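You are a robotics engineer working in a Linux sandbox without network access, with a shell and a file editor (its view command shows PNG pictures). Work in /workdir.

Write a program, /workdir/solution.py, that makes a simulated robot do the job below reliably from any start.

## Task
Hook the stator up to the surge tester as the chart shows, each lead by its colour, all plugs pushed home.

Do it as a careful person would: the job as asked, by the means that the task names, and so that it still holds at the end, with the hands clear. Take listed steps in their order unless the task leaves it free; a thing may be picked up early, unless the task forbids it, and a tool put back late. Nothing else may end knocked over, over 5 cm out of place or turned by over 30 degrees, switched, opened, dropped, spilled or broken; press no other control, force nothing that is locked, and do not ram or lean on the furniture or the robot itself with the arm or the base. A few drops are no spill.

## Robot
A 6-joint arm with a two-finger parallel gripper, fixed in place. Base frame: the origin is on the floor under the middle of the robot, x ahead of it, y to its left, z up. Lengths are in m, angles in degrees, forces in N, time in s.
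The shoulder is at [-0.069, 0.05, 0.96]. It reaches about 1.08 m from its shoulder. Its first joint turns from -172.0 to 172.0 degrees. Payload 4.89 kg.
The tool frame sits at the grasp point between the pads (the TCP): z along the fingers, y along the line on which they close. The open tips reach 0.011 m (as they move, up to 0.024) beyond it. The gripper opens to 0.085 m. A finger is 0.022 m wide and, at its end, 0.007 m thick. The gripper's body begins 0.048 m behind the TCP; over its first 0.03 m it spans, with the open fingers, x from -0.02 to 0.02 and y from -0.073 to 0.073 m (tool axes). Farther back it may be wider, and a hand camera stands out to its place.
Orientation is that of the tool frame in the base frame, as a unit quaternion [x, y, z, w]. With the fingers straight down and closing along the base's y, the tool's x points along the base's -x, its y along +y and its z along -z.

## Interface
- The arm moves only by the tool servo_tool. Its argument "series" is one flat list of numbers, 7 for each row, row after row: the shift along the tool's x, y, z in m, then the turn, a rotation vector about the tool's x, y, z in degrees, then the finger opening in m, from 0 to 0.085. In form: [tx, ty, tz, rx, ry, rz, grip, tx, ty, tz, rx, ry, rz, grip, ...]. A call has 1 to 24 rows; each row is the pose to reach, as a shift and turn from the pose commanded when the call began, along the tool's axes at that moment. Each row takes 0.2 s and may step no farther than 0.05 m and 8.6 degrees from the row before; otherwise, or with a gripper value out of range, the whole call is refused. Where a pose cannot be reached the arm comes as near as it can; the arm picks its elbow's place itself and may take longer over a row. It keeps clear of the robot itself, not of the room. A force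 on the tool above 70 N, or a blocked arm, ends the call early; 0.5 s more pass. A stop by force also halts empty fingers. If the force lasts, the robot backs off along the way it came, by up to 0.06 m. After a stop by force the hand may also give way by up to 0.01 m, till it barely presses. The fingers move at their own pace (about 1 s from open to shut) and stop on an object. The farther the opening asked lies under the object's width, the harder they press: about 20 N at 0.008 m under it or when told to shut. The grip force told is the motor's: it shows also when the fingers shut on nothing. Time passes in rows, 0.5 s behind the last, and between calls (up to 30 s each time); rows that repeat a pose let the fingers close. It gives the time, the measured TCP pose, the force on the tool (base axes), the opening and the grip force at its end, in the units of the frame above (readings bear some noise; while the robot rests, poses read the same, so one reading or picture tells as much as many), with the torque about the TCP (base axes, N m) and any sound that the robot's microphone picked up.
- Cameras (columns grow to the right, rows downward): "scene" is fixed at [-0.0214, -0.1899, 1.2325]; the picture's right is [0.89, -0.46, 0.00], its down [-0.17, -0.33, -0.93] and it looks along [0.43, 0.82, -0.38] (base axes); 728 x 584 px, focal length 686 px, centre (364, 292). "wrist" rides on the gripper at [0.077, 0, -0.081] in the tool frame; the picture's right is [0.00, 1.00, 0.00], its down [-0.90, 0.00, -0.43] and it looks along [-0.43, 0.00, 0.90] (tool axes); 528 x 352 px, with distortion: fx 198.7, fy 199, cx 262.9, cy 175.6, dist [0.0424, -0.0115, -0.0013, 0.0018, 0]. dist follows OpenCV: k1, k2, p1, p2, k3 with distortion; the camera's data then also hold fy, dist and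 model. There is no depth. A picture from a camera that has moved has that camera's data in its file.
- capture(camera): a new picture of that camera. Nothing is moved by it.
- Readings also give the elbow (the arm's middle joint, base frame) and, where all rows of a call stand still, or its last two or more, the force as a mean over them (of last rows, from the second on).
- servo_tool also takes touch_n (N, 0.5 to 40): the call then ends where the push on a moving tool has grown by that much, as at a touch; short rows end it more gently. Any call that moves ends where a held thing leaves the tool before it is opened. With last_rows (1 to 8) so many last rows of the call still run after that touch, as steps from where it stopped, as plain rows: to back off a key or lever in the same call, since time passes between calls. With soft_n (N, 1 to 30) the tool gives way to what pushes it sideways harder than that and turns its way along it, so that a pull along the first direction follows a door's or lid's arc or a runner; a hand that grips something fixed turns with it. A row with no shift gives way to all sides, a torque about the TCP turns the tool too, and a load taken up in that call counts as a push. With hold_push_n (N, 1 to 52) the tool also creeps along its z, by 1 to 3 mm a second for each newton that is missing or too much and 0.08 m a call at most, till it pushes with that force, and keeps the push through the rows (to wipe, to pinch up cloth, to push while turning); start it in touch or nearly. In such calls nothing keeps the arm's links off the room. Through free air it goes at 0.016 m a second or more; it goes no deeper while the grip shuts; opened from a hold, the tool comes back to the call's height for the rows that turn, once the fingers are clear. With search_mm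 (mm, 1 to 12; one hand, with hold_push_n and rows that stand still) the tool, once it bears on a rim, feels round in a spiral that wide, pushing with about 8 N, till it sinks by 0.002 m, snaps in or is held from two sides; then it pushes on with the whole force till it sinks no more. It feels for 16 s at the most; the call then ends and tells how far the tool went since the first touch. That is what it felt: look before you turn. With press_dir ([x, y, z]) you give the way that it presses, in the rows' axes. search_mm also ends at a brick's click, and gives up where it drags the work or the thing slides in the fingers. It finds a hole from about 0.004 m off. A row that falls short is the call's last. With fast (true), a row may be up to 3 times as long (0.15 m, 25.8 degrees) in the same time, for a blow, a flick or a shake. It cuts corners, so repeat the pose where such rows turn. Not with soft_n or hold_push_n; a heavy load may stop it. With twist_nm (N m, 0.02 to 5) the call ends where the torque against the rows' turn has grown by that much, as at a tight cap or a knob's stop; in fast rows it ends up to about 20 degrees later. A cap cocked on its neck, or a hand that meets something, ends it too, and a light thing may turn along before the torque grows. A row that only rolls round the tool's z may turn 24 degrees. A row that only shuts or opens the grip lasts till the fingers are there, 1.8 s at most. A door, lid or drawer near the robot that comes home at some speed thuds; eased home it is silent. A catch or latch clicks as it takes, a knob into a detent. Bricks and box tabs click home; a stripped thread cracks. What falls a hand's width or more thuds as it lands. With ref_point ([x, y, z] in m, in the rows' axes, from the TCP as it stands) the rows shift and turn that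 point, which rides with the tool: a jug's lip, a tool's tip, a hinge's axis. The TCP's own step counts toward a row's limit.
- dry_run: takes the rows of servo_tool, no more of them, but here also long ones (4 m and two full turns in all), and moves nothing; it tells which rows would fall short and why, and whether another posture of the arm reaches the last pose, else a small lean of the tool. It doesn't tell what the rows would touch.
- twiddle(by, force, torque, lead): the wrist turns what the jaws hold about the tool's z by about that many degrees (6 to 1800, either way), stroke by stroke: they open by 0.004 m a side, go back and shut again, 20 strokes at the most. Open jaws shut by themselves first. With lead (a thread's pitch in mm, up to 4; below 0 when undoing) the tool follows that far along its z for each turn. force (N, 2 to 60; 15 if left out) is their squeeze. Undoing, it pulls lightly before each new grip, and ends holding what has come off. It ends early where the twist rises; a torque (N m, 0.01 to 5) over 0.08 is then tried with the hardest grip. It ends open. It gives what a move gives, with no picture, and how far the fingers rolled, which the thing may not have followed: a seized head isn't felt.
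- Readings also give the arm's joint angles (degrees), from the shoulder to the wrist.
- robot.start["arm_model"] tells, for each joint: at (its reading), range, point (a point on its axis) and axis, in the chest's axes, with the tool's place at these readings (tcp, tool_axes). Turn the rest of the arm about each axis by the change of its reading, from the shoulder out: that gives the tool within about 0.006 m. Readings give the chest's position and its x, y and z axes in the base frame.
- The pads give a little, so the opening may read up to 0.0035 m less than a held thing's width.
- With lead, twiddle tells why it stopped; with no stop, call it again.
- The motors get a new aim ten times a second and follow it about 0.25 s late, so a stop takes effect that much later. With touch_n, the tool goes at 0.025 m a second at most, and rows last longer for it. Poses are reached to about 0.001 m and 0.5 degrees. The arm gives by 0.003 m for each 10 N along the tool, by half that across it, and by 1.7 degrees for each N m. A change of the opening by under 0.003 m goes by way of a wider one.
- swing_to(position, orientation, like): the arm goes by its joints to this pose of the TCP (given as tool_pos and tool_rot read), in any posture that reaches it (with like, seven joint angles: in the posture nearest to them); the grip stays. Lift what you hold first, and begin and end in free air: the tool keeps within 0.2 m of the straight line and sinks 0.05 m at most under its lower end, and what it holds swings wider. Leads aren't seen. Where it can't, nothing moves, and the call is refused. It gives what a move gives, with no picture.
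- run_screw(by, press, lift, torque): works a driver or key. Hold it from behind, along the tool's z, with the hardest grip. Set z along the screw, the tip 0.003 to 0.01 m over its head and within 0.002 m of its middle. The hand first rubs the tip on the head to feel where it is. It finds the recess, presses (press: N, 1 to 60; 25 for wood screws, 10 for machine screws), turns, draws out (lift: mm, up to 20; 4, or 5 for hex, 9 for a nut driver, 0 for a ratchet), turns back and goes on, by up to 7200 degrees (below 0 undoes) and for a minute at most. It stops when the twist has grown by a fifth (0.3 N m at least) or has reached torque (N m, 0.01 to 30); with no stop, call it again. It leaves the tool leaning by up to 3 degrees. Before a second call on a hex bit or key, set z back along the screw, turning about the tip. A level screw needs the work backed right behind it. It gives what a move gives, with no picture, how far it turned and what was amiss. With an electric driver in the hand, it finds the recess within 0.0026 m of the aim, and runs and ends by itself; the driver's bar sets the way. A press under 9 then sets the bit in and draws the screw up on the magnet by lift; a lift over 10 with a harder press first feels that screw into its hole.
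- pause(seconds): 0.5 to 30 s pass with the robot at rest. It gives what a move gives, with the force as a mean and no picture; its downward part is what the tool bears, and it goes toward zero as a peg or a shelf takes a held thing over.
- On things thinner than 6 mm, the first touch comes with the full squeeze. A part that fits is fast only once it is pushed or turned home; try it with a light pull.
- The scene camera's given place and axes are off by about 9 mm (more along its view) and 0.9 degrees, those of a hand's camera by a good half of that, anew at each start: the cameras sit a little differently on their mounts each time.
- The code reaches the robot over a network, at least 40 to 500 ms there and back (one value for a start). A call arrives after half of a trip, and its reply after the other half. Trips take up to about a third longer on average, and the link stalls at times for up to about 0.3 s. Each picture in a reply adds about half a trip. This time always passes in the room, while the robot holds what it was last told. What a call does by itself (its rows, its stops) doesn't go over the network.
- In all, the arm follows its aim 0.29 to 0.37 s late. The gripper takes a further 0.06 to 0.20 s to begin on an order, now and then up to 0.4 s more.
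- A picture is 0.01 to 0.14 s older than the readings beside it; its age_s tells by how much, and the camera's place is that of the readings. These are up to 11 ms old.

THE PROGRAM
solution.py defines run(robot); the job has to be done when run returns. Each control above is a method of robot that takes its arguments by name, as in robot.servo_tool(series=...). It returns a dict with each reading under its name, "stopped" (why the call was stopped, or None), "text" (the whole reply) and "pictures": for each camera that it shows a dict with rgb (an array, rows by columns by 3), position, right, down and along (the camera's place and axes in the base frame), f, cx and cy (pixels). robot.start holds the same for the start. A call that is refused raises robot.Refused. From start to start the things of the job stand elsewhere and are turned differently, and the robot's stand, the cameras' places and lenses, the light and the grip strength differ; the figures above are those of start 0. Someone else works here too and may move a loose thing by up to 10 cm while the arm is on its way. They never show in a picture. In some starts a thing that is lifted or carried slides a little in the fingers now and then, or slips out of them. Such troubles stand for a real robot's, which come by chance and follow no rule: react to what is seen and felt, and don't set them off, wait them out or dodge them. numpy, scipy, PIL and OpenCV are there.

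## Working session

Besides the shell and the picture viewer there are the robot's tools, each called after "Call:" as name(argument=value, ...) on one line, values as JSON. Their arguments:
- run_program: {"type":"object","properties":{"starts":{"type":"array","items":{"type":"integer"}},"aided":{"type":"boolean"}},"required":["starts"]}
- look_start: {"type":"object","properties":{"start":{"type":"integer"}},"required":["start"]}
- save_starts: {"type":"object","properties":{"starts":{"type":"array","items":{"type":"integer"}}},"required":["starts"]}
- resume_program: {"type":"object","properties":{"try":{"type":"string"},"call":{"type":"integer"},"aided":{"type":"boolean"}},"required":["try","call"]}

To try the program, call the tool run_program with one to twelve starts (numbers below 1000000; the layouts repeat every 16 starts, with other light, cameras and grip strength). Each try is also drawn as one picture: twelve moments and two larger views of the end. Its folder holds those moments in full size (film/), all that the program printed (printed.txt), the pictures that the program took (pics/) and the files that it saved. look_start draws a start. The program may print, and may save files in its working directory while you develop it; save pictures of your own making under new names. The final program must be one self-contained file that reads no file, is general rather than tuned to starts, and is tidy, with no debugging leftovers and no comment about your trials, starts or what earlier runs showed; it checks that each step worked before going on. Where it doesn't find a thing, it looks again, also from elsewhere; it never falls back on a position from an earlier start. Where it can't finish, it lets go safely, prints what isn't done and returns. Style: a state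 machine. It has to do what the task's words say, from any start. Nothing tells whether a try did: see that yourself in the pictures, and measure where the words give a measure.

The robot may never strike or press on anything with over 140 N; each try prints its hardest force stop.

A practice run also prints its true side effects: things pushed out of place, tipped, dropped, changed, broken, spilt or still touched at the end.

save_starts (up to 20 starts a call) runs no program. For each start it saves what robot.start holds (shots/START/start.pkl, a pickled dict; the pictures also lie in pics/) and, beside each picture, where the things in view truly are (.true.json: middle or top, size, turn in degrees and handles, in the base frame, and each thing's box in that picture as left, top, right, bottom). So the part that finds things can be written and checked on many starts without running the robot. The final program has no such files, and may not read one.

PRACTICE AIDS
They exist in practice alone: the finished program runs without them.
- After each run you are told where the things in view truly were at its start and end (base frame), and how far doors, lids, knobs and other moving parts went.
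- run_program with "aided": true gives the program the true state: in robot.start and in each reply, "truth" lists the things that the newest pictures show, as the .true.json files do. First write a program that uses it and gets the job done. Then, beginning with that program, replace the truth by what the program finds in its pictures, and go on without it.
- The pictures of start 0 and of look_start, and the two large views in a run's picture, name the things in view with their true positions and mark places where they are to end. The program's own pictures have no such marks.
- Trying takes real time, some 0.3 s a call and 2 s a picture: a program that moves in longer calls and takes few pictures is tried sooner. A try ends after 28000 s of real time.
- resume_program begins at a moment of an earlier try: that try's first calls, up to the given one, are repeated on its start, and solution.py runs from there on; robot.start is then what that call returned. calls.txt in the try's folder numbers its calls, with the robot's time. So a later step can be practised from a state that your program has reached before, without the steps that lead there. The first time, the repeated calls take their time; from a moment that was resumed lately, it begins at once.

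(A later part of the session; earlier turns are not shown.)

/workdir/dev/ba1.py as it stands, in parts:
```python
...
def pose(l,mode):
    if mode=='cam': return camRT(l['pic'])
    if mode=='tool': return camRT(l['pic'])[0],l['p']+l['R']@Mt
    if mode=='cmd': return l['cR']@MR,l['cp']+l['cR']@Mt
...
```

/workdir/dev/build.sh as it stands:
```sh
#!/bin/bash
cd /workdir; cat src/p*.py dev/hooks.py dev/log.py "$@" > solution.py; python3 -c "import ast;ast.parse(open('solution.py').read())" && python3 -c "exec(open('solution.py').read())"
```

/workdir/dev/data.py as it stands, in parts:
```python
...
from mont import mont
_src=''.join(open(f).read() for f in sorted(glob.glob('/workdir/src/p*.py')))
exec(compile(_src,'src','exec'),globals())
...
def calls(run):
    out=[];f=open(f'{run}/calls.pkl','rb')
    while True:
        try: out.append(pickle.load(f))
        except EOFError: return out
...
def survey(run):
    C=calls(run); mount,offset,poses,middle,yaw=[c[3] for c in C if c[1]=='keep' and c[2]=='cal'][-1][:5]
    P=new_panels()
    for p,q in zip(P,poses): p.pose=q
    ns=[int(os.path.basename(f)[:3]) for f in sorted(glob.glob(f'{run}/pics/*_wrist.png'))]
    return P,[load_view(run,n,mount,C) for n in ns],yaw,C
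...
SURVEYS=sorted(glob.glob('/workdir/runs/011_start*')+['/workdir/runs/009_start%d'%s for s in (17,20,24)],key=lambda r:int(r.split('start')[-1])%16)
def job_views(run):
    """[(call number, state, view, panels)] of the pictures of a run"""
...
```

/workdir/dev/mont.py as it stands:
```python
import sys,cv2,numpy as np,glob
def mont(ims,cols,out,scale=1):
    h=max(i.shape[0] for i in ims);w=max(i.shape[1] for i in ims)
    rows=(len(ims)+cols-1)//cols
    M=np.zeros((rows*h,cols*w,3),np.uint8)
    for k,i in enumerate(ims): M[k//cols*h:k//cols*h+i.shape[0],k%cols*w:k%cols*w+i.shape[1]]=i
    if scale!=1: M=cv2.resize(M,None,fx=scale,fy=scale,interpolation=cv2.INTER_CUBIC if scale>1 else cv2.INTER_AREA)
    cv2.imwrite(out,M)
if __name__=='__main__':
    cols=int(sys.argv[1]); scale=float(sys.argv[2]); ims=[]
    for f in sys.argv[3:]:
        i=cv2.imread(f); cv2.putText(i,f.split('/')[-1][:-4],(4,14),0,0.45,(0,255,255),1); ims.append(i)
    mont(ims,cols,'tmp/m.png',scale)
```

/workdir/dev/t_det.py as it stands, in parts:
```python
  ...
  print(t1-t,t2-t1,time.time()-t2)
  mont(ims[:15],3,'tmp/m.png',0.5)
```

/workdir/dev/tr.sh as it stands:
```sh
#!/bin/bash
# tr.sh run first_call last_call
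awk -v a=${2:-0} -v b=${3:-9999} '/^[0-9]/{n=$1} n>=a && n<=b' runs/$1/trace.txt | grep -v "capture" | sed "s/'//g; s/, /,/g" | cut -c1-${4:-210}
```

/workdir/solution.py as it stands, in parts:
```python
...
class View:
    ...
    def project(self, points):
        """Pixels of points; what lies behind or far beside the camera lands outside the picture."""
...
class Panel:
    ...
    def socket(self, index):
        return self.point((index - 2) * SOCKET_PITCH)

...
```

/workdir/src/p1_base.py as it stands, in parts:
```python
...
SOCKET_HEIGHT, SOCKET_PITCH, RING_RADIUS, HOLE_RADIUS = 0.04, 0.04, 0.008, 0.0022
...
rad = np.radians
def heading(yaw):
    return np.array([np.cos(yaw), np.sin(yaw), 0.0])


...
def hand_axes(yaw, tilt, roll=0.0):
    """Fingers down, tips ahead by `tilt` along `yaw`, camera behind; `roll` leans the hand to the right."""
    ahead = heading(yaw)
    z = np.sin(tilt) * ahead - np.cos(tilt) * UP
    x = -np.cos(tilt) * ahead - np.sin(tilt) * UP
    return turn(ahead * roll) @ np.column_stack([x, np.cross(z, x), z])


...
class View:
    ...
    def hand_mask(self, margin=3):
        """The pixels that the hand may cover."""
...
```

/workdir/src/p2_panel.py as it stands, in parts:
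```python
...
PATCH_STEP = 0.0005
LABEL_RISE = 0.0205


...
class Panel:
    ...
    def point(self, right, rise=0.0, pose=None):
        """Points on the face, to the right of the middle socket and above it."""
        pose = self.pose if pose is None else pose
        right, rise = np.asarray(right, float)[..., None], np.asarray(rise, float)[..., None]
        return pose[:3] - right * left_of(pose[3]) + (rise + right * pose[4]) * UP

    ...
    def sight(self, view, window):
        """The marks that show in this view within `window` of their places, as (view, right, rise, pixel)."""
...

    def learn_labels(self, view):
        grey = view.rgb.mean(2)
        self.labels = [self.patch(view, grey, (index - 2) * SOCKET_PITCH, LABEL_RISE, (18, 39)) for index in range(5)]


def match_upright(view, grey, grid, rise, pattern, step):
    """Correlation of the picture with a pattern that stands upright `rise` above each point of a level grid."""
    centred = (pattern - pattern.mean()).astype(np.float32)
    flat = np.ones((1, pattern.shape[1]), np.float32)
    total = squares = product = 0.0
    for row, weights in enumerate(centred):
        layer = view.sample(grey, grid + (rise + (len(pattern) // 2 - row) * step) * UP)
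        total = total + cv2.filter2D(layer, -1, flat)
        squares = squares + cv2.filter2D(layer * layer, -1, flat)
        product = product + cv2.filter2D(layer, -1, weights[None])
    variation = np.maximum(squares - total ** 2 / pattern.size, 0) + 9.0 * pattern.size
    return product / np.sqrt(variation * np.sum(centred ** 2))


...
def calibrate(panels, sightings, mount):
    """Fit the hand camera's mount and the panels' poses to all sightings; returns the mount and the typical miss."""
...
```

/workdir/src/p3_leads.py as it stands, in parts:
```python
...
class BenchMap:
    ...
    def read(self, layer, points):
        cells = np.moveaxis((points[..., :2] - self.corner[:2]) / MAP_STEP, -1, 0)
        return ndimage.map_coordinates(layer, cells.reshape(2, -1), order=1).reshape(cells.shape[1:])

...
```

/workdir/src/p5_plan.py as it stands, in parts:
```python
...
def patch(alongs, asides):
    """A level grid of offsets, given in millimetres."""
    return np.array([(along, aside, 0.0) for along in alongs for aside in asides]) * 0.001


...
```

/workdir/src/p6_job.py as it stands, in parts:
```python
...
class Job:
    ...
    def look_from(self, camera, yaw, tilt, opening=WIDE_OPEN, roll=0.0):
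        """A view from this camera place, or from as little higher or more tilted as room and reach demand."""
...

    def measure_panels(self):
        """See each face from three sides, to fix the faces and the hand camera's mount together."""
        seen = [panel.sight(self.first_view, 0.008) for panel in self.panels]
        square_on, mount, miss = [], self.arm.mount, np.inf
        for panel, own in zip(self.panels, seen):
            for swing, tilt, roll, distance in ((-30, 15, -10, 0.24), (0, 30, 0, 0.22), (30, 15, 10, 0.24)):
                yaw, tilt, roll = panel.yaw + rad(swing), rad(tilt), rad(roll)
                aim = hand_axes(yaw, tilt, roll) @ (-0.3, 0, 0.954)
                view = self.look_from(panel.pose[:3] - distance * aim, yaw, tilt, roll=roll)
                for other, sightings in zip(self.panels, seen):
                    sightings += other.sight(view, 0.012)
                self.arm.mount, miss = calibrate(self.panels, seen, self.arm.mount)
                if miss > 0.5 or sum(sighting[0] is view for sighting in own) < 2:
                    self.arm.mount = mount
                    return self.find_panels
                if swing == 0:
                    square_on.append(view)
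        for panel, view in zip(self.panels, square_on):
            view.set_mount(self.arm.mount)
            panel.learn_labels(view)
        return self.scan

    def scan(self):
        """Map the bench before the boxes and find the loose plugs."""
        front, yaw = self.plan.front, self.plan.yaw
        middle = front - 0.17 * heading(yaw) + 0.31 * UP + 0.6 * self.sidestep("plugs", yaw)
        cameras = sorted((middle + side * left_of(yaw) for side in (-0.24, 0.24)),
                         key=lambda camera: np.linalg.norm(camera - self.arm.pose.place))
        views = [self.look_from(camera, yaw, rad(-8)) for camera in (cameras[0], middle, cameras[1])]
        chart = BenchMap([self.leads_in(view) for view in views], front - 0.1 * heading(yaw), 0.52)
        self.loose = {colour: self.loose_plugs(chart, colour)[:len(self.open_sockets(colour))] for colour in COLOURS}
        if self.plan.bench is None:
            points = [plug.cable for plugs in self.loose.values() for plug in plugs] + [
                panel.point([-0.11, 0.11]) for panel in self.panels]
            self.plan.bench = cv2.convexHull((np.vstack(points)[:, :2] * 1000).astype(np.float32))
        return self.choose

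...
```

Call:
run_program(starts=[35,41,17,36])

```text
start 35: the program ran to its end; ended at 149 s after 102 calls; force stops 0; side effects: none; picture: runs/014_start35/film.png
truly, at the start (base frame, m): red test lead middle [0.396, 0.66, 0.743]; red test plug middle [0.412, 0.917, 0.746], turned 2.0 degrees; red test plug middle [0.377, 0.402, 0.746], turned 23.0 degrees; yellow test lead middle [0.467, 0.572, 0.743]; yellow test plug middle [0.471, 0.83, 0.746], turned 1.0 degrees; yellow test plug middle [0.462, 0.314, 0.746], turned 176.0 degrees; blue test lead middle [0.341, 0.521, 0.743]; blue test plug middle [0.342, 0.779, 0.746], turned 2.0 degrees; blue test plug middle [0.338, 0.263, 0.746], turned 172.0 degrees; black test lead middle [0.511, 0.504, 0.743]; black test plug middle [0.498, 0.762, 0.746], turned 4.0 degrees; black test plug middle [0.522, 0.247, 0.746], turned 170.0 degrees; green test lead middle [0.406, 0.579, 0.743]; green test plug middle [0.338, 0.822, 0.746], turned 31.0 degrees; green test plug middle [0.423, 0.323, 0.746], turned -179.0 degrees; surge tester middle [0.648, 0.664, 0.803], turned -93.0 degrees
truly, at the end (base frame, m): red test lead middle [0.396, 0.66, 0.743]; red test plug middle [0.412, 0.917, 0.746], turned 2.0 degrees; red test plug middle [0.377, 0.402, 0.746], turned 23.0 degrees; yellow test lead middle [0.467, 0.572, 0.743]; yellow test plug middle [0.471, 0.83, 0.746], turned 1.0 degrees; yellow test plug middle [0.462, 0.314, 0.746], turned 176.0 degrees; blue test lead middle [0.341, 0.521, 0.743]; blue test plug middle [0.342, 0.779, 0.746], turned 2.0 degrees; blue test plug middle [0.338, 0.263, 0.746], turned 172.0 degrees; black test lead middle [0.511, 0.504, 0.743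]; black test plug middle [0.498, 0.762, 0.746], turned 4.0 degrees; black test plug middle [0.522, 0.247, 0.746], turned 170.0 degrees; green test lead middle [0.406, 0.579, 0.743]; green test plug middle [0.338, 0.822, 0.746], turned 31.0 degrees; green test plug middle [0.423, 0.323, 0.746], turned -179.0 degrees; stator contact block middle [0.668, 0.406, 0.831], turned -102.0 degrees
Not done: red plug in A, red plug in U, yellow plug in B, yellow plug in V, blue plug in C, blue plug in W, black plug in SENSE, black plug in TH, green plug in EARTH, green plug in FRAME
0 seated; {} pushes 0 last finish

start 41: the program ran to its end; ended at 141 s after 102 calls; force stops 0; side effects: none; picture: runs/014_start41/film.png
truly, at the start (base frame, m): red test lead middle [0.346, 0.67, 0.743]; red test plug middle [0.36, 0.926, 0.746], turned 0.0 degrees; red test plug middle [0.316, 0.417, 0.747], turned -7.0 degrees; yellow test lead middle [0.416, 0.542, 0.743]; yellow test plug middle [0.417, 0.799, 0.746], turned 2.0 degrees; yellow test plug middle [0.413, 0.284, 0.746], turned 177.0 degrees; blue test lead middle [0.33, 0.476, 0.743]; blue test plug middle [0.329, 0.722, 0.746], turned -25.0 degrees; blue test plug middle [0.377, 0.226, 0.746], turned 149.0 degrees; black test lead middle [0.471, 0.515, 0.743]; black test plug middle [0.485, 0.773, 0.746], turned -2.0 degrees; black test plug middle [0.454, 0.258, 0.746], turned 164.0 degrees; green test lead middle [0.379, 0.568, 0.743]; green test plug middle [0.381, 0.826, 0.746], turned 2.0 degrees; green test plug middle [0.388, 0.311, 0.746], turned 164.0 degrees
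truly, at the end (base frame, m): red test lead middle [0.346, 0.67, 0.743]; red test plug middle [0.36, 0.926, 0.746], turned 0.0 degrees; red test plug middle [0.316, 0.417, 0.747], turned -7.0 degrees; yellow test lead middle [0.416, 0.542, 0.743]; yellow test plug middle [0.417, 0.799, 0.746], turned 2.0 degrees; yellow test plug middle [0.413, 0.284, 0.746], turned 177.0 degrees; blue test lead middle [0.33, 0.476, 0.743]; blue test plug middle [0.329, 0.722, 0.746], turned -25.0 degrees; blue test plug middle [0.377, 0.226, 0.746], turned 149.0 degrees; black test lead middle [0.471, 0.515, 0.743]; black test plug middle [0.485, 0.773, 0.746], turned -2.0 degrees; black test plug middle [0.454, 0.258, 0.746], turned 164.0 degrees; green test lead middle [0.379, 0.568, 0.743]; green test plug middle [0.381, 0.826, 0.746], turned 2.0 degrees; green test plug middle [0.388, 0.311, 0.746], turned 164.0 degrees; stator contact block middle [0.62, 0.387, 0.831], turned -110.0 degrees
Not done: red plug in A, red plug in U, yellow plug in B, yellow plug in V, blue plug in C, blue plug in W, black plug in SENSE, black plug in TH, green plug in EARTH, green plug in FRAME
0 seated; {} pushes 0 last finish

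start 17: the program ran to its end; ended at 134 s after 104 calls; force stops 0; side effects: none; picture: runs/014_start17/film.png
truly, at the start (base frame, m): red test lead middle [0.312, -0.536, 0.743]; red test plug middle [0.494, -0.353, 0.746], turned -42.0 degrees; red test plug middle [0.129, -0.718, 0.746], turned -40.0 degrees; yellow test lead middle [0.327, -0.688, 0.743]; yellow test plug middle [0.468, -0.472, 0.746], turned -39.0 degrees; yellow test plug middle [0.195, -0.91, 0.746], turned 148.0 degrees; blue test lead middle [0.264, -0.526, 0.743]; blue test plug middle [0.439, -0.337, 0.746], turned -41.0 degrees; blue test plug middle [0.087, -0.714, 0.746], turned 128.0 degrees; black test lead middle [0.387, -0.695, 0.743]; black test plug middle [0.521, -0.474, 0.746], turned -29.0 degrees; black test plug middle [0.253, -0.915, 0.746], turned 0.0 degrees; green test lead middle [0.361, -0.534, 0.743]; green test plug middle [0.541, -0.349, 0.746], turned -42.0 degrees; green test plug middle [0.18, -0.718, 0.746], turned 123.0 degrees
truly, at the end (base frame, m): red test lead middle [0.312, -0.536, 0.743]; red test plug middle [0.494, -0.353, 0.746], turned -42.0 degrees; red test plug middle [0.129, -0.718, 0.746], turned -40.0 degrees; yellow test lead middle [0.327, -0.688, 0.743]; yellow test plug middle [0.468, -0.472, 0.746], turned -39.0 degrees; yellow test plug middle [0.195, -0.91, 0.746], turned 148.0 degrees; blue test lead middle [0.264, -0.526, 0.743]; blue test plug middle [0.439, -0.337, 0.746], turned -41.0 degrees; blue test plug middle [0.087, -0.714, 0.746], turned 128.0 degrees; black test lead middle [0.387, -0.695, 0.743]; black test plug middle [0.521, -0.474, 0.746], turned -29.0 degrees; black test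 plug middle [0.253, -0.915, 0.746], turned 0.0 degrees; green test lead middle [0.361, -0.534, 0.743]; green test plug middle [0.541, -0.349, 0.746], turned -42.0 degrees; green test plug middle [0.18, -0.718, 0.746], turned 123.0 degrees; stator contact block middle [0.404, -0.765, 0.833], turned -135.0 degrees
Not done: red plug in A, red plug in U, yellow plug in B, yellow plug in V, blue plug in C, blue plug in W, black plug in SENSE, black plug in TH, green plug in EARTH, green plug in FRAME
0 seated; {} pushes 0 last finish

start 36: the program ran to its end; ended at 124 s after 91 calls; force stops 0; side effects: none; picture: runs/014_start36/film.png
truly, at the start (base frame, m): red test lead middle [0.551, -0.289, 0.743]; red test plug middle [0.552, -0.031, 0.746], turned 2.0 degrees; red test plug middle [0.548, -0.547, 0.746], turned 9.0 degrees; yellow test lead middle [0.653, -0.179, 0.743]; yellow test plug middle [0.631, 0.078, 0.746], turned 5.0 degrees; yellow test plug middle [0.669, -0.437, 0.746], turned 177.0 degrees; blue test lead middle [0.58, -0.387, 0.744]; blue test plug middle [0.517, -0.137, 0.746], turned 13.0 degrees; blue test plug middle [0.641, -0.638, 0.746], turned -167.0 degrees; black test lead middle [0.698, -0.346, 0.743]; black test plug middle [0.661, -0.091, 0.746], turned 10.0 degrees; black test plug middle [0.733, -0.602, 0.746], turned 174.0 degrees; green test lead middle [0.635, -0.277, 0.743]; green test plug middle [0.591, -0.022, 0.746], turned 13.0 degrees; green test plug middle [0.68, -0.531, 0.746], turned 128.0 degrees
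truly, at the end (base frame, m): red test lead middle [0.551, -0.289, 0.743]; red test plug middle [0.552, -0.031, 0.746], turned 2.0 degrees; red test plug middle [0.548, -0.547, 0.746], turned 9.0 degrees; yellow test lead middle [0.653, -0.179, 0.743]; yellow test plug middle [0.631, 0.078, 0.746], turned 5.0 degrees; yellow test plug middle [0.669, -0.437, 0.746], turned 177.0 degrees; blue test lead middle [0.58, -0.387, 0.744]; blue test plug middle [0.517, -0.137, 0.746], turned 13.0 degrees; blue test plug middle [0.641, -0.638, 0.746], turned -167.0 degrees; black test lead middle [0.698, -0.346, 0.743]; black test plug middle [0.661, -0.091, 0.746], turned 10.0 degrees; black test plug middle [0.733, -0.602, 0.746], turned 174.0 degrees; green test lead middle [0.635, -0.277, 0.743]; green test plug middle [0.591, -0.022, 0.746], turned 13.0 degrees; green test plug middle [0.68, -0.531, 0.746], turned 128.0 degrees; stator contact block middle [0.846, -0.427, 0.831], turned -100.0 degrees
Not done: red plug in A, red plug in U, yellow plug in B, yellow plug in V, blue plug in C, blue plug in W, black plug in SENSE, black plug in TH, green plug in EARTH, green plug in FRAME
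0 seated; {} pushes 0 last finish
```

```bash
cd /workdir && cat > tmp/c.py <<'E'
import sys; sys.path.insert(0,'dev')
from data import *
for run in SURVEYS:
    C=calls(run); P,V,yaw,C=survey(run)
    print(run[-7:], [tuple(len(p.sight(v,0.012)) for p in P) for v in V[:8]])
E
python3 tmp/c.py; dev/tr.sh 014_start35 0 22 150
```

```text
start32 [(5, 5), (5, 5), (5, 0), (4, 0), (5, 0), (2, 3), (3, 2), (0, 4)]
start17 [(5, 2), (5, 5), (5, 0), (5, 2), (5, 0), (3, 5), (4, 5), (0, 5)]
start34 [(3, 4), (5, 5), (5, 0), (4, 1), (5, 0), (3, 5), (1, 3), (0, 5)]
start35 [(2, 4), (5, 5), (5, 3), (5, 4), (5, 2), (0, 5), (0, 3), (0, 2)]
start20 [(3, 5), (5, 5), (5, 0), (5, 3), (5, 1), (0, 5), (0, 3), (0, 5)]
start37 [(0, 2), (5, 5), (5, 0), (4, 0), (5, 0), (3, 5), (1, 2), (5, 5)]
start38 [(0, 0), (5, 5), (5, 4), (4, 3), (5, 1), (0, 5), (1, 4), (0, 3)]
start39 [(0, 0), (5, 5), (5, 5), (5, 2), (5, 0), (3, 5), (0, 4), (5, 3)]
start24 [(4, 3), (5, 5), (5, 0), (5, 1), (5, 0), (3, 5), (1, 3), (5, 5)]
start41 [(5, 4), (5, 5), (5, 3), (4, 3), (5, 1), (0, 5), (0, 2), (0, 3)]
start42 [(5, 3), (5, 5), (5, 5), (4, 2), (5, 1), (0, 5), (0, 0), (0, 3)]
start43 [(5, 2), (5, 5), (5, 0), (5, 2), (5, 0), (3, 5), (1, 4), (5, 5)]
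start44 [(0, 0), (5, 5), (5, 0), (4, 2), (5, 0), (3, 5), (1, 3), (5, 5)]
start45 [(5, 3), (5, 5), (5, 0), (5, 3), (5, 2), (3, 5), (2, 5), (0, 4)]
start46 [(5, 5), (5, 5), (5, 0), (5, 2), (5, 0), (2, 5), (1, 3), (0, 5)]
# ===== find_bench   cpu1
# ===== find_panels   cpu1
1 t1.6 r3  p[0.3874,0.5712,1.0] F[-0.2,0.1,0.3] w0.0852 g0.0 
2 t2.7 r1 {touch_n: 8} p[0.387,0.5728,0.9927] F[-0.1,0.0,-0.4] w0.0852 g0.1 
# fit -> [tester,5,True,[0.5714,0.6702,0.7743,-0.0421,0.0014]]
# fit -> [stator,5,True,[0.5821,0.4275,0.778,-0.1967,-0.0002]]
# ===== measure_panels   cpu2
5 t6.2 r5  p[0.5179,0.6743,0.9021] F[0.1,0.6,-0.4] w0.0852 g0.0 
6 t7.3 r1 {touch_n: 8} p[0.5167,0.6741,0.8964] F[0.6,-0.2,-0.3] w0.0852 g0.0 
8 t9.9 r7  p[0.5511,0.6339,0.9186] F[-0.1,-0.1,0.5] w0.0852 g0.1 
10 t13.7 r12  p[0.5657,0.4654,0.9815] F[0.3,-0.4,1.2] w0.0852 g0.0 
# ===== find_panels   cpu2
12 t16.5 r8  p[0.3365,0.6702,0.992] F[-0.2,0.0,0.2] w0.0852 g0.1 
# fit -> [tester,5,True,[0.5702,0.6698,0.7761,-0.0398,0.0002]]
# fit -> [stator,5,True,[0.5808,0.4283,0.7797,-0.1911,0.0001]]
# ===== measure_panels   cpu3
15 t20.8 r6  p[0.5153,0.6743,0.8994] F[-0.1,-0.2,1.1] w0.0852 g0.1 
16 t21.8 r1 {touch_n: 8} p[0.5168,0.6739,0.8964] F[-0.4,0.5,0.1] w0.0852 g0.1 
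18 t24.5 r7  p[0.5555,0.6314,0.9228] F[0.4,-0.7,0.3] w0.0852 g0.1 
20 t28.3 r12  p[0.5665,0.4666,0.9808] F[0.4,-0.1,0.1] w0.0852 g0.1 
# ===== find_panels   cpu4
22 t31.1 r8  p[0.44,0.4722,0.9927] F[-0.3,0.1,0.4] w0.0852 g0.1 
```

```bash
cd /workdir && cat > dev/sub.py <<'E'
def sub(f,a,b,n=1):
    f='/workdir/src/'+{1:'p1_base',2:'p2_panel',3:'p3_leads',4:'p4_arm',5:'p5_plan',6:'p6_job'}[f]+'.py'
    s=open(f).read(); assert s.count(a)>=1,(f,a); open(f,'w').write(s.replace(a,b) if n==0 else s.replace(a,b,n))
def between(f,a,b,new):
    """replace from the start of a up to (not including) b"""
    f='/workdir/src/'+{1:'p1_base',2:'p2_panel',3:'p3_leads',4:'p4_arm',5:'p5_plan',6:'p6_job'}[f]+'.py'
    s=open(f).read(); i=s.index(a); j=s.index(b,i+1) if b else len(s); open(f,'w').write(s[:i]+new+s[j:])
E
PYTHONPATH=dev python3 - <<'E'
from sub import *
between(2,'    def learn_labels','def match_upright','''    def learn_labels(self, sightings):
        """Keep each label's look, from the view that shows it largest."""
        def size(view, right):
            to_label = self.point(right, LABEL_RISE) - view.place
            hidden = self.patch(view, view.hand_mask().astype(np.float32), right, LABEL_RISE, LABEL_SIZE, 1.0).max()
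            return (1.01 - hidden) * (to_label @ heading(self.yaw)) / np.linalg.norm(to_label) ** 3

        self.labels = []
        for right in (np.arange(5) - 2) * SOCKET_PITCH:
            view = max({seen[0] for seen in sightings if seen[1] == right}, key=lambda view: size(view, right))
            self.labels.append(self.patch(view, view.rgb.mean(2), right, LABEL_RISE, LABEL_SIZE))


''')
sub(2,'LABEL_RISE = 0.0205\n','LABEL_RISE, LABEL_SIZE = 0.0205, (18, 39)\n')
between(6,'    def measure_panels','    def scan','''    def measure_panels(self):
        """See each face from three sides, to fix the faces and the hand camera's mount together."""
        seen = [panel.sight(self.first_view, 0.008) for panel in self.panels]
        mount, miss = self.arm.mount, np.inf
        for panel in self.panels:
            for swing, tilt, roll, distance in ((-30, 15, -10, 0.24), (0, 30, 0, 0.22), (30, 15, 10, 0.24)):
                yaw, tilt, roll = panel.yaw + rad(swing), rad(tilt), rad(roll)
                aim = hand_axes(yaw, tilt, roll) @ (-0.3, 0, 0.954)
                view = self.look_from(panel.pose[:3] - distance * aim, yaw, tilt, roll=roll)
                for other, sightings in zip(self.panels, seen):
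                    sightings += other.sight(view, 0.012)
                self.arm.mount, miss = calibrate(self.panels, seen, self.arm.mount)
        if miss > 0.4 or any(len(own) < 10 or len({sighting[1] for sighting in own}) < 5 for own in seen):
            self.arm.mount = mount
            return self.find_panels
        for panel, sightings in zip(self.panels, seen):
            panel.learn_labels(sightings)
        return self.scan

''')
E
dev/build.sh; python3 -c "import solution"
```

```text
(no output)
```

Call:
run_program(starts=[35,41,17,36])

```text
start 35: the program ran to its end; ended at 1000 s after 482 calls; force stops 0; side effects: none; picture: runs/015_start35/film.png
truly, at the start (base frame, m): red test lead middle [0.396, 0.66, 0.743]; red test plug middle [0.412, 0.917, 0.746], turned 2.0 degrees; red test plug middle [0.377, 0.402, 0.746], turned 23.0 degrees; yellow test lead middle [0.467, 0.572, 0.743]; yellow test plug middle [0.471, 0.83, 0.746], turned 1.0 degrees; yellow test plug middle [0.462, 0.314, 0.746], turned 176.0 degrees; blue test lead middle [0.341, 0.521, 0.743]; blue test plug middle [0.342, 0.779, 0.746], turned 2.0 degrees; blue test plug middle [0.338, 0.263, 0.746], turned 172.0 degrees; black test lead middle [0.511, 0.504, 0.743]; black test plug middle [0.498, 0.762, 0.746], turned 4.0 degrees; black test plug middle [0.522, 0.247, 0.746], turned 170.0 degrees; green test lead middle [0.406, 0.579, 0.743]; green test plug middle [0.338, 0.822, 0.746], turned 31.0 degrees; green test plug middle [0.423, 0.323, 0.746], turned -179.0 degrees; surge tester middle [0.648, 0.664, 0.803], turned -93.0 degrees
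truly, at the end (base frame, m): red test lead middle [0.458, 0.604, 0.758]; red test plug middle [0.555, 0.749, 0.78], turned 170.0 degrees; red test plug middle [0.564, 0.428, 0.78], turned 78.0 degrees; yellow test lead middle [0.451, 0.543, 0.748]; yellow test plug middle [0.471, 0.794, 0.747], turned -9.0 degrees; yellow test plug middle [0.547, 0.35, 0.78], turned 82.0 degrees; blue test lead middle [0.325, 0.695, 0.645]; blue test plug middle [0.493, 0.692, 0.747], turned 88.0 degrees; blue test plug middle [0.29, 0.693, 0.412], turned -46.0 degrees; black test lead middle [0.447, 0.527, 0.757]; black test plug middle [0.549, 0.629, 0.78], turned -88.0 degrees; black test plug middle [0.555, 0.389, 0.78], turned -104.0 degrees; green test lead middle [0.443, 0.553, 0.757]; green test plug middle [0.548, 0.589, 0.78], turned -93.0 degrees; green test plug middle [0.572, 0.467, 0.78], turned -104.0 degrees; surge tester middle [0.648, 0.664, 0.803], turned -93.0 degrees
Not done: yellow plug in B, blue plug in C, blue plug in W
7 seated; {'scan': 12, 'inspect': 22, 'postpone': 2, 'give_back': 8, 'put_down': 8, 'check': 1} pushes 7 last finish

start 41: the program ran to its end; ended at 1226 s after 646 calls; force stops 0; side effects: none; picture: runs/015_start41/film.png
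truly, at the start (base frame, m): red test lead middle [0.346, 0.67, 0.743]; red test plug middle [0.36, 0.926, 0.746], turned 0.0 degrees; red test plug middle [0.316, 0.417, 0.747], turned -7.0 degrees; yellow test lead middle [0.416, 0.542, 0.743]; yellow test plug middle [0.417, 0.799, 0.746], turned 2.0 degrees; yellow test plug middle [0.413, 0.284, 0.746], turned 177.0 degrees; blue test lead middle [0.33, 0.476, 0.743]; blue test plug middle [0.329, 0.722, 0.746], turned -25.0 degrees; blue test plug middle [0.377, 0.226, 0.746], turned 149.0 degrees; black test lead middle [0.471, 0.515, 0.743]; black test plug middle [0.485, 0.773, 0.746], turned -2.0 degrees; black test plug middle [0.454, 0.258, 0.746], turned 164.0 degrees; green test lead middle [0.379, 0.568, 0.743]; green test plug middle [0.381, 0.826, 0.746], turned 2.0 degrees; green test plug middle [0.388, 0.311, 0.746], turned 164.0 degrees
truly, at the end (base frame, m): red test lead middle [0.368, 0.653, 0.755]; red test plug middle [0.516, 0.743, 0.781], turned -140.0 degrees; red test plug middle [0.45, 0.51, 0.746], turned 72.0 degrees; yellow test lead middle [0.408, 0.538, 0.753]; yellow test plug middle [0.52, 0.704, 0.78], turned -88.0 degrees; yellow test plug middle [0.492, 0.348, 0.78], turned -120.0 degrees; blue test lead middle [0.367, 0.53, 0.752]; blue test plug middle [0.329, 0.722, 0.747], turned 163.0 degrees; blue test plug middle [0.547, 0.498, 0.78], turned -110.0 degrees; black test lead middle [0.399, 0.541, 0.759]; black test plug middle [0.514, 0.624, 0.78], turned -95.0 degrees; black test plug middle [0.506, 0.386, 0.78], turned -110.0 degrees; green test lead middle [0.394, 0.55, 0.759]; green test plug middle [0.511, 0.584, 0.78], turned 81.0 degrees; green test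 plug middle [0.533, 0.461, 0.78], turned 73.0 degrees; surge tester middle [0.614, 0.656, 0.803], turned -94.0 degrees
Not done: red plug in A, red plug in U, blue plug in C
7 seated; {'scan': 10, 'inspect': 28, 'draw_out': 9, 'give_back': 9, 'put_down': 9, 'back_off': 3, 'postpone': 1} pushes 10 last finish

start 17: the program ran to its end; ended at 1301 s after 708 calls; force stops 0; side effects: none; picture: runs/015_start17/film.png
truly, at the start (base frame, m): red test lead middle [0.312, -0.536, 0.743]; red test plug middle [0.494, -0.353, 0.746], turned -42.0 degrees; red test plug middle [0.129, -0.718, 0.746], turned -40.0 degrees; yellow test lead middle [0.327, -0.688, 0.743]; yellow test plug middle [0.468, -0.472, 0.746], turned -39.0 degrees; yellow test plug middle [0.195, -0.91, 0.746], turned 148.0 degrees; blue test lead middle [0.264, -0.526, 0.743]; blue test plug middle [0.439, -0.337, 0.746], turned -41.0 degrees; blue test plug middle [0.087, -0.714, 0.746], turned 128.0 degrees; black test lead middle [0.387, -0.695, 0.743]; black test plug middle [0.521, -0.474, 0.746], turned -29.0 degrees; black test plug middle [0.253, -0.915, 0.746], turned 0.0 degrees; green test lead middle [0.361, -0.534, 0.743]; green test plug middle [0.541, -0.349, 0.746], turned -42.0 degrees; green test plug middle [0.18, -0.718, 0.746], turned 123.0 degrees
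truly, at the end (base frame, m): red test lead middle [0.376, -0.514, 0.76]; red test plug middle [0.578, -0.492, 0.78], turned -128.0 degrees; red test plug middle [0.326, -0.691, 0.785], turned -112.0 degrees; yellow test lead middle [0.34, -0.589, 0.758]; yellow test plug middle [0.55, -0.521, 0.78], turned -134.0 degrees; yellow test plug middle [0.271, -0.748, 0.785], turned -128.0 degrees; blue test lead middle [0.342, -0.53, 0.761]; blue test plug middle [0.521, -0.549, 0.78], turned -132.0 degrees; blue test plug middle [0.382, -0.634, 0.785], turned -97.0 degrees; black test lead middle [0.35, -0.686, 0.743]; black test plug middle [0.425, -0.505, 0.756], turned -121.0 degrees; black test plug middle [0.253, -0.915, 0.747], turned 148.0 degrees; green test lead middle [0.327, -0.544, 0.758]; green test plug middle [0.466, -0.606, 0.78], turned -135.0 degrees; green test plug middle [0.354, -0.662, 0.785], turned 37.0 degrees; stator contact block middle [0.404, -0.766, 0.833], turned -134.0 degrees
Not done: black plug in SENSE, black plug in TH
8 seated; {'scan': 15, 'inspect': 48, 'postpone': 5, 'draw_out': 1, 'give_back': 11, 'put_down': 11, 'check': 5} pushes 8 last finish

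start 36: the program ran to its end; ended at 1042 s after 517 calls; force stops 0; side effects: none; picture: runs/015_start36/film.png
truly, at the start (base frame, m): red test lead middle [0.551, -0.289, 0.743]; red test plug middle [0.552, -0.031, 0.746], turned 2.0 degrees; red test plug middle [0.548, -0.547, 0.746], turned 9.0 degrees; yellow test lead middle [0.653, -0.179, 0.743]; yellow test plug middle [0.631, 0.078, 0.746], turned 5.0 degrees; yellow test plug middle [0.669, -0.437, 0.746], turned 177.0 degrees; blue test lead middle [0.58, -0.387, 0.744]; blue test plug middle [0.517, -0.137, 0.746], turned 13.0 degrees; blue test plug middle [0.641, -0.638, 0.746], turned -167.0 degrees; black test lead middle [0.698, -0.346, 0.743]; black test plug middle [0.661, -0.091, 0.746], turned 10.0 degrees; black test plug middle [0.733, -0.602, 0.746], turned 174.0 degrees; green test lead middle [0.635, -0.277, 0.743]; green test plug middle [0.591, -0.022, 0.746], turned 13.0 degrees; green test plug middle [0.68, -0.531, 0.746], turned 128.0 degrees
truly, at the end (base frame, m): red test lead middle [0.581, -0.18, 0.752]; red test plug middle [0.756, -0.08, 0.78], turned -95.0 degrees; red test plug middle [0.652, -0.302, 0.747], turned -92.0 degrees; yellow test lead middle [0.643, -0.298, 0.755]; yellow test plug middle [0.753, -0.12, 0.78], turned -90.0 degrees; yellow test plug middle [0.726, -0.486, 0.78], turned 82.0 degrees; blue test lead middle [0.579, -0.252, 0.751]; blue test plug middle [0.641, -0.142, 0.746], turned -106.0 degrees; blue test plug middle [0.755, -0.329, 0.78], turned -104.0 degrees; black test lead middle [0.634, -0.331, 0.754]; black test plug middle [0.75, -0.2, 0.78], turned -93.0 degrees; black test plug middle [0.733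, -0.447, 0.78], turned -105.0 degrees; green test lead middle [0.622, -0.287, 0.758]; green test plug middle [0.748, -0.24, 0.78], turned -96.0 degrees; green test plug middle [0.746, -0.368, 0.78], turned -168.0 degrees; surge tester middle [0.849, -0.165, 0.803], turned -93.0 degrees
Not done: red plug in U, blue plug in C
8 seated; {'scan': 8, 'inspect': 19, 'tow': 1, 'back_off': 1, 'give_back': 8, 'put_down': 8, 'postpone': 1} pushes 9 last finish
```

```bash
cd /workdir; cat > dev/st.py <<'E'
import sys,re
S=dict(inspect='i',grasp='g',carry='c',sight_socket='s',aim='a',push_home='p',release='r',choose='',scan='SCAN',give_back='GB',put_down='PD',find_panels='FP',measure_panels='MP',find_bench='FB',back_off='BO',draw_out='DRAW',postpone='POST')
for run in sys.argv[1:]:
    out=[];n=0;last=None
    for l in open(f'/workdir/runs/{run}/trace.txt'):
        if l[0].isdigit(): n=int(l.split()[0])
        elif l.startswith('# ====='):
            w=l.split(); st=w[2]; lab=w[3] if len(w)>4 else ''
            if st=='choose': last=None; continue
            if last is None and st=='inspect': out.append(f'| {lab}@{n}'); last=lab
            s=S.get(st,st.upper()); out.append(s+(f'@{n}' if s not in 'i g c s a p r PD'.split() else ''))
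    print(run,' '.join(out).replace('i g c s a p r','ok').replace('i g c s a','igcsa').replace('i g c s','igcs').replace('i g c','igc'))
E
python3 dev/st.py 015_start35 015_start41 015_start17 015_start36
```

```text
015_start35 FB@0 FP@0 MP@3 SCAN@17 | SENSE@23 ok | TH@48 ok | B@74 i i SCAN@84 | B@90 i i SCAN@99 | B@106 i POST@109 | V@109 ok | A@137 i SCAN@139 | A@146 ok | FRAME@171 ok | U@198 ok | EARTH@227 ok | C@254 igcs GB@269 PD FP@274 SCAN@277 | C@282 igcs GB@296 PD FP@301 SCAN@304 | C@310 igcs GB@323 PD FP@328 FP@331 SCAN@333 | C@338 igcs GB@352 PD FP@357 SCAN@360 | C@366 igcs GB@378 PD FP@383 SCAN@386 | C@392 igcs GB@404 PD FP@409 SCAN@412 | C@417 i g POST@420 CHECK@420 SCAN@426 | C@433 igcs GB@447 PD FP@452 FP@455 SCAN@457 | C@462 igcs GB@476 PD FP@481 FINISH@481
015_start41 FB@0 FP@0 MP@3 SCAN@18 | SENSE@24 i DRAW@27 ok | TH@68 ok | V@96 ok | B@123 ok | FRAME@152 igcs GB@166 PD FP@171 SCAN@174 | FRAME@179 igcsa p BO@204 c s GB@207 PD FP@212 SCAN@215 | FRAME@221 ok | EARTH@250 ok | W@274 ok | A@301 i SCAN@303 | A@310 igcsa p BO@337 c s a p BO@352 GB@353 PD i DRAW@361 i DRAW@375 i g i DRAW@399 i DRAW@415 i DRAW@432 i DRAW@450 i DRAW@466 SCAN@469 | A@475 i g i DRAW@483 POST@485 | U@485 igcs GB@500 PD FP@505 FP@508 SCAN@510 | U@516 igcs GB@530 PD FP@535 SCAN@538 | U@543 igcs GB@557 PD FP@562 SCAN@565 | U@571 igcs GB@583 PD FP@588 SCAN@591 | U@597 igcs GB@611 PD FP@616 FP@619 SCAN@621 | U@626 igcs GB@640 PD FP@645 FINISH@645
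015_start17 FB@0 FP@0 MP@3 SCAN@19 | TH@25 i i SCAN@33 | TH@41 i i SCAN@51 | TH@58 i POST@62 | V@62 i i SCAN@70 | V@77 ok | SENSE@101 i DRAW@105 igc GB@131 PD igc GB@148 PD igc GB@165 PD igc GB@182 PD igc GB@199 PD igc GB@216 PD i g POST@223 | FRAME@223 ok | B@251 ok | U@277 ok | W@302 ok | EARTH@329 ok | A@357 ok | C@384 ok CHECK@411 SCAN@417 | SENSE@423 igc GB@436 PD igc GB@452 PD igc GB@467 PD igc GB@484 PD igc GB@503 PD i i i i g i i g POST@539 CHECK@539 SCAN@545 | TH@552 i i SCAN@560 | TH@568 i i SCAN@578 | TH@585 i POST@588 CHECK@588 SCAN@595 | TH@602 i i SCAN@612 CHECK@620 SCAN@627 | TH@634 i i SCAN@644 | TH@652 i i SCAN@662 | TH@669 i POST@673 | SENSE@673 i SCAN@679 | SENSE@686 i SCAN@689 CHECK@696 FINISH@703
015_start36 FB@0 FP@0 MP@3 SCAN@18 | TH@24 ok | FRAME@49 ok | V@74 i g TOW@87 ok | SENSE@132 ok | W@161 ok | B@185 i igcsa p BO@219 c s a p r | EARTH@237 ok | U@265 igcs GB@280 PD FP@285 SCAN@288 | U@294 igcs GB@308 PD FP@313 SCAN@316 | U@322 igcs GB@336 PD FP@341 FP@344 SCAN@346 | U@352 igcs GB@366 PD FP@371 SCAN@374 | U@380 igcs GB@394 PD FP@399 SCAN@402 | U@408 igcs GB@422 PD FP@427 SCAN@430 | U@436 i g POST@439 | A@439 ok | C@468 igcs GB@481 PD FP@486 FP@489 SCAN@491 | C@497 igcs GB@510 PD FP@515 FINISH@515
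```

```bash
cd /workdir && nproc; for r in 015_start35 015_start41 015_start17 015_start36 013_start35 013_start41; do echo $r $(ls runs/$r/pics/*.png | wc -l) $(grep "=====" runs/$r/trace.txt | tail -1) $(ls -l --time-style=+%H:%M:%S runs/$r/solution.py runs/$r/trace.txt runs/$r/pics/001_wrist.png runs/$r/film.png 2>/dev/null| awk '{print $6}'); done; cat > tmp/b.py <<'E'
import sys; sys.path.insert(0,'dev')
from data import *
ims=[]
for run,ns in (('015_start35',(269,)),('015_start41',(166,500,152+0)),('015_start36',(280,481)),):
  V=[x for x in job_views('runs/'+run) if x[1]=='sight_socket']
  for n,st,v,P in V:
    if n in ns or (run=='015_start41' and n<70):
      a=v.rgb[...,::-1]; a=np.clip(255*(a/255)**0.7,0,255).astype(np.uint8).copy(); a[v.hand_mask(2),0]+=40
      for p in P:
        for i in range(5): cv2.circle(a,tuple(np.round(v.project(p.socket(i))).astype(int)),2,(0,0,255),1)
      cv2.putText(a,run+' '+str(n)+str([len(p.sight(v,0.006)) for p in P]),(5,15),0,0.5,(0,255,255)); ims.append(a)
mont(ims,3,'tmp/m.png')
E
python3 tmp/b.py
```

```text
2
015_start35 126 # ===== finish C blue cpu102 00:00:00 16:26:19 16:53:31
015_start41 141 # ===== finish U red cpu98 00:00:00 16:26:19 17:04:50
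015_start17 170 # ===== finish SENSE black cpu91 00:00:00 16:26:18 17:04:02
015_start36 114 # ===== finish C blue cpu86 00:00:00 16:26:17 16:58:14
013_start35 71 # ===== grasp TH black cpu21 00:00:00 15:44:15 16:05:12
013_start41 79 # ===== grasp W blue cpu22 00:00:00 15:44:16 16:03:27
```

View /workdir/tmp/m.png

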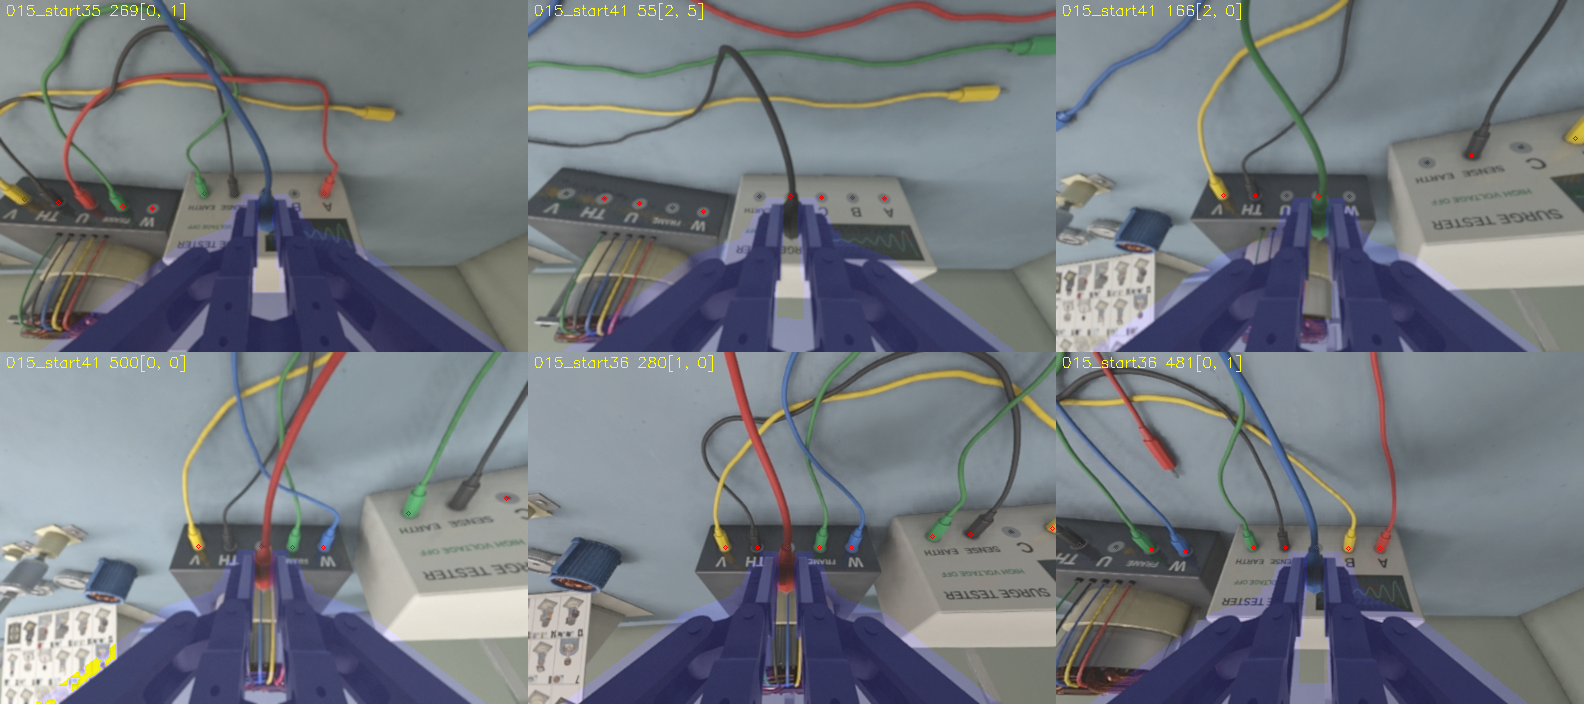

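```bash
cd /workdir && dev/tr.sh 015_start41 326 360 190; cat > tmp/b.py <<'E'
import sys; sys.path.insert(0,'dev')
from data import *
ims=[]
for run,ns in (('015_start35',(75,85)),('015_start35',(137,139)),('015_start17',(26,33)),('015_start17',(63,70))):
  V=[x for x in job_views('runs/'+run) if x[1]=='inspect']
  for n,st,v,P in V:
    if ns[0]<=n<=ns[1]:
      a=v.rgb[...,::-1]; a=np.clip(255*(a/255)**0.7,0,255).astype(np.uint8).copy()
      cv2.putText(a,run+' '+str(n),(5,15),0,0.5,(0,255,255)); ims.append(a)
mont(ims,4,'tmp/m.png',0.75)
E
python3 tmp/b.py; dev/tr.sh 015_start35 74 84 150 | grep "#"
```

```text
326 t648.6 r7 {touch_n: 4} p[0.4909,0.7436,0.7931] F[0.4,0.0,0.6] w0.0127 g35.8 
327 t649.4 r1  p[0.4945,0.7449,0.7958] F[1.0,0.6,0.3] w0.0127 g35.7 
328 t651.1 r1  p[0.4933,0.7463,0.7943] F[-3.5,0.2,1.8] w0.0127 g36.0 
329 t652.0 r1  p[0.4934,0.7459,0.7941] F[-4.5,1.1,2.4] w0.0127 g35.6 
# ===== push_home A red cpu33
330 t653.0 r7 {touch_n: 3} p[0.4935,0.7459,0.7943] F[-1.7,-0.8,1.7] w0.0127 g35.5 {stopped: stopped in row 2: the force on the tool changed by as much a}
331 t656.5 r5 {hold_push_n: 9,search_mm: 5,press_dir: [-0.9,0.01,0.44]} p[0.5004,0.7452,0.7965] F[-5.9,-0.2,2.2] w0.0127 g35.7 {stopped: stopped in row 5: it sank and bears again,or is held 
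332 t658.2 r5  p[0.5005,0.7452,0.7966] F[-6.4,-0.7,1.0] w0.0127 g35.8 
333 t659.8 r5  p[0.5013,0.7451,0.797] F[-12.2,-0.8,1.7] w0.0127 g35.5 
334 t661.1 r3  p[0.5018,0.7452,0.797] F[-14.3,-1.6,1.7] w0.0127 g36.2 
335 t662.5 r3  p[0.502,0.7454,0.797] F[-14.7,-2.9,1.9] w0.0127 g35.7 
336 t663.8 r3  p[0.5021,0.7455,0.7969] F[-15.3,-3.9,3.0] w0.0127 g35.6 
337 t665.3 r4  p[0.5021,0.7452,0.7967] F[-7.8,0.6,2.2] w0.0127 g35.8 
# press -> [False,hold[-3.4,1.0,17.7] y0.0 t26.0,hold[-11.1,0.4,23.6] y0.3 t25.2]
# ===== back_off A red cpu33
338 t668.3 r7 {touch_n: 14} p[0.4533,0.748,0.8158] F[0.0,0.3,0.7] w0.0127 g35.8 
# ===== carry A red cpu33
# way_round -> [P[0.4261,0.7511,0.8796] y-4 t25]
339 t672.0 r5 {touch_n: 4} p[0.4254,0.7522,0.8795] F[0.2,-0.3,0.3] w0.0127 g36.2 
# ===== sight_socket A red cpu33
# fit -> [tester,4,True,[0.529,0.6644,0.7801,-0.0762,-0.0014]]
# ===== aim A red cpu33
341 t675.3 r4 {touch_n: 4} p[0.435,0.7495,0.8184] F[0.7,-0.2,0.0] w0.0127 g35.8 
# refit -> [hold[-3.4,1.0,17.7] y0.0 t26.0,hold[-2.6,0.8,18.5] y-0.4 t28.8,1.0]
# roll_at -> 0.0
343 t680.2 r7 {touch_n: 4} p[0.4897,0.7455,0.7975] F[0.0,0.2,0.2] w0.0127 g35.7 
344 t681.0 r1  p[0.4943,0.7469,0.7962] F[-2.6,-2.2,2.4] w0.0127 g35.6 
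345 t681.9 r1  p[0.4943,0.7461,0.7956] F[-4.5,1.1,5.0] w0.0127 g35.8 
346 t682.8 r1  p[0.4943,0.7463,0.7948] F[-3.3,0.6,5.5] w0.0127 g35.3 
# ===== push_home A red cpu33
347 t683.8 r7 {touch_n: 3} p[0.4946,0.7462,0.7951] F[0.2,-0.1,0.2] w0.0127 g35.7 {stopped: stopped in row 2: the force on the tool changed by as much a}
348 t701.3 r5 {hold_push_n: 9,search_mm: 5,press_dir: [-0.9,0.0,0.44]} p[0.505,0.7466,0.8012] F[-7.5,0.1,1.3] w0.0127 g35.6 {the tool went since the first touch: [0.0074,0.0007,0.0058]}
349 t702.8 r4  p[0.5051,0.7466,0.8013] F[-12.5,-0.4,-1.8] w0.0127 g36.0 
350 t704.1 r3  p[0.5064,0.7462,0.8014] F[-12.6,1.0,-1.8] w0.0127 g35.6 
351 t705.3 r3  p[0.5076,0.7461,0.8011] F[-12.3,2.9,-2.3] w0.0127 g35.6 {heard: snap}
352 t706.8 r4  p[0.5076,0.7461,0.8009] F[-3.9,2.5,-3.1] w0.0127 g35.8 
# press -> [False,hold[-3.4,0.8,17.7] y0.0 t26.0,hold[-4.7,0.7,25.2] y0.1 t25.0]
# ===== back_off A red cpu33
353 t708.1 r7 {touch_n: 14} p[0.5037,0.7463,0.8014] F[-6.9,0.4,-1.5] w0.0127 g36.1 {stopped: stopped in row 3: the force on the tool changed by as much a}
# ===== give_back A red cpu33
# ===== put_down A red cpu33
# free_spot -> red@[0.4754,0.7695,0.7465] y-4.9 p0.0
# way_round -> [P[0.4649,0.7705,0.8015] y-5 t20]
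355 t710.0 r4 {touch_n: 4} p[0.5037,0.7465,0.8015] F[0.2,0.8,-1.8] w0.0127 g36.7 {stopped: stopped in row 2: the force on the tool changed by as much a}
356 t711.0 r14 {touch_n: 2.5} p[0.5037,0.7465,0.8014] F[-1.2,-0.3,-0.8] w0.0127 g35.7 {stopped: stopped in row 2: the force on the tool changed by as much a}
# replace_plug -> red@[0.5135,0.7463,0.7465] y-5.0 p0.0
357 t712.7 r3  p[0.5044,0.7473,0.8014] F[-0.2,-0.2,0.0] w0.0216 g0.2 
358 t713.8 r2  p[0.5047,0.7461,0.8407] F[-0.2,-0.3,-0.3] w0.0216 g0.0 
# ===== inspect A red cpu34
359 t714.9 r2  p[0.5028,0.7445,0.9] F[-0.2,-0.4,0.0] w0.0216 g0.0 
360 t716.3 r4  p[0.5418,0.7456,0.9278] F[0.0,0.2,-0.2] w0.0295 g0.0 
# ===== choose TH black cpu7
# ===== inspect B yellow cpu7
# loose_plugs -> []
# loose_plugs -> [yellow@[0.4718,0.8301,0.7465] y88.5 p-0.0 c63]
# replace_plug -> yellow@[0.4718,0.8301,0.7465] y88.5 p-0.0 c63
# ===== inspect B yellow cpu8
# loose_plugs -> []
# ===== scan B yellow cpu8
```

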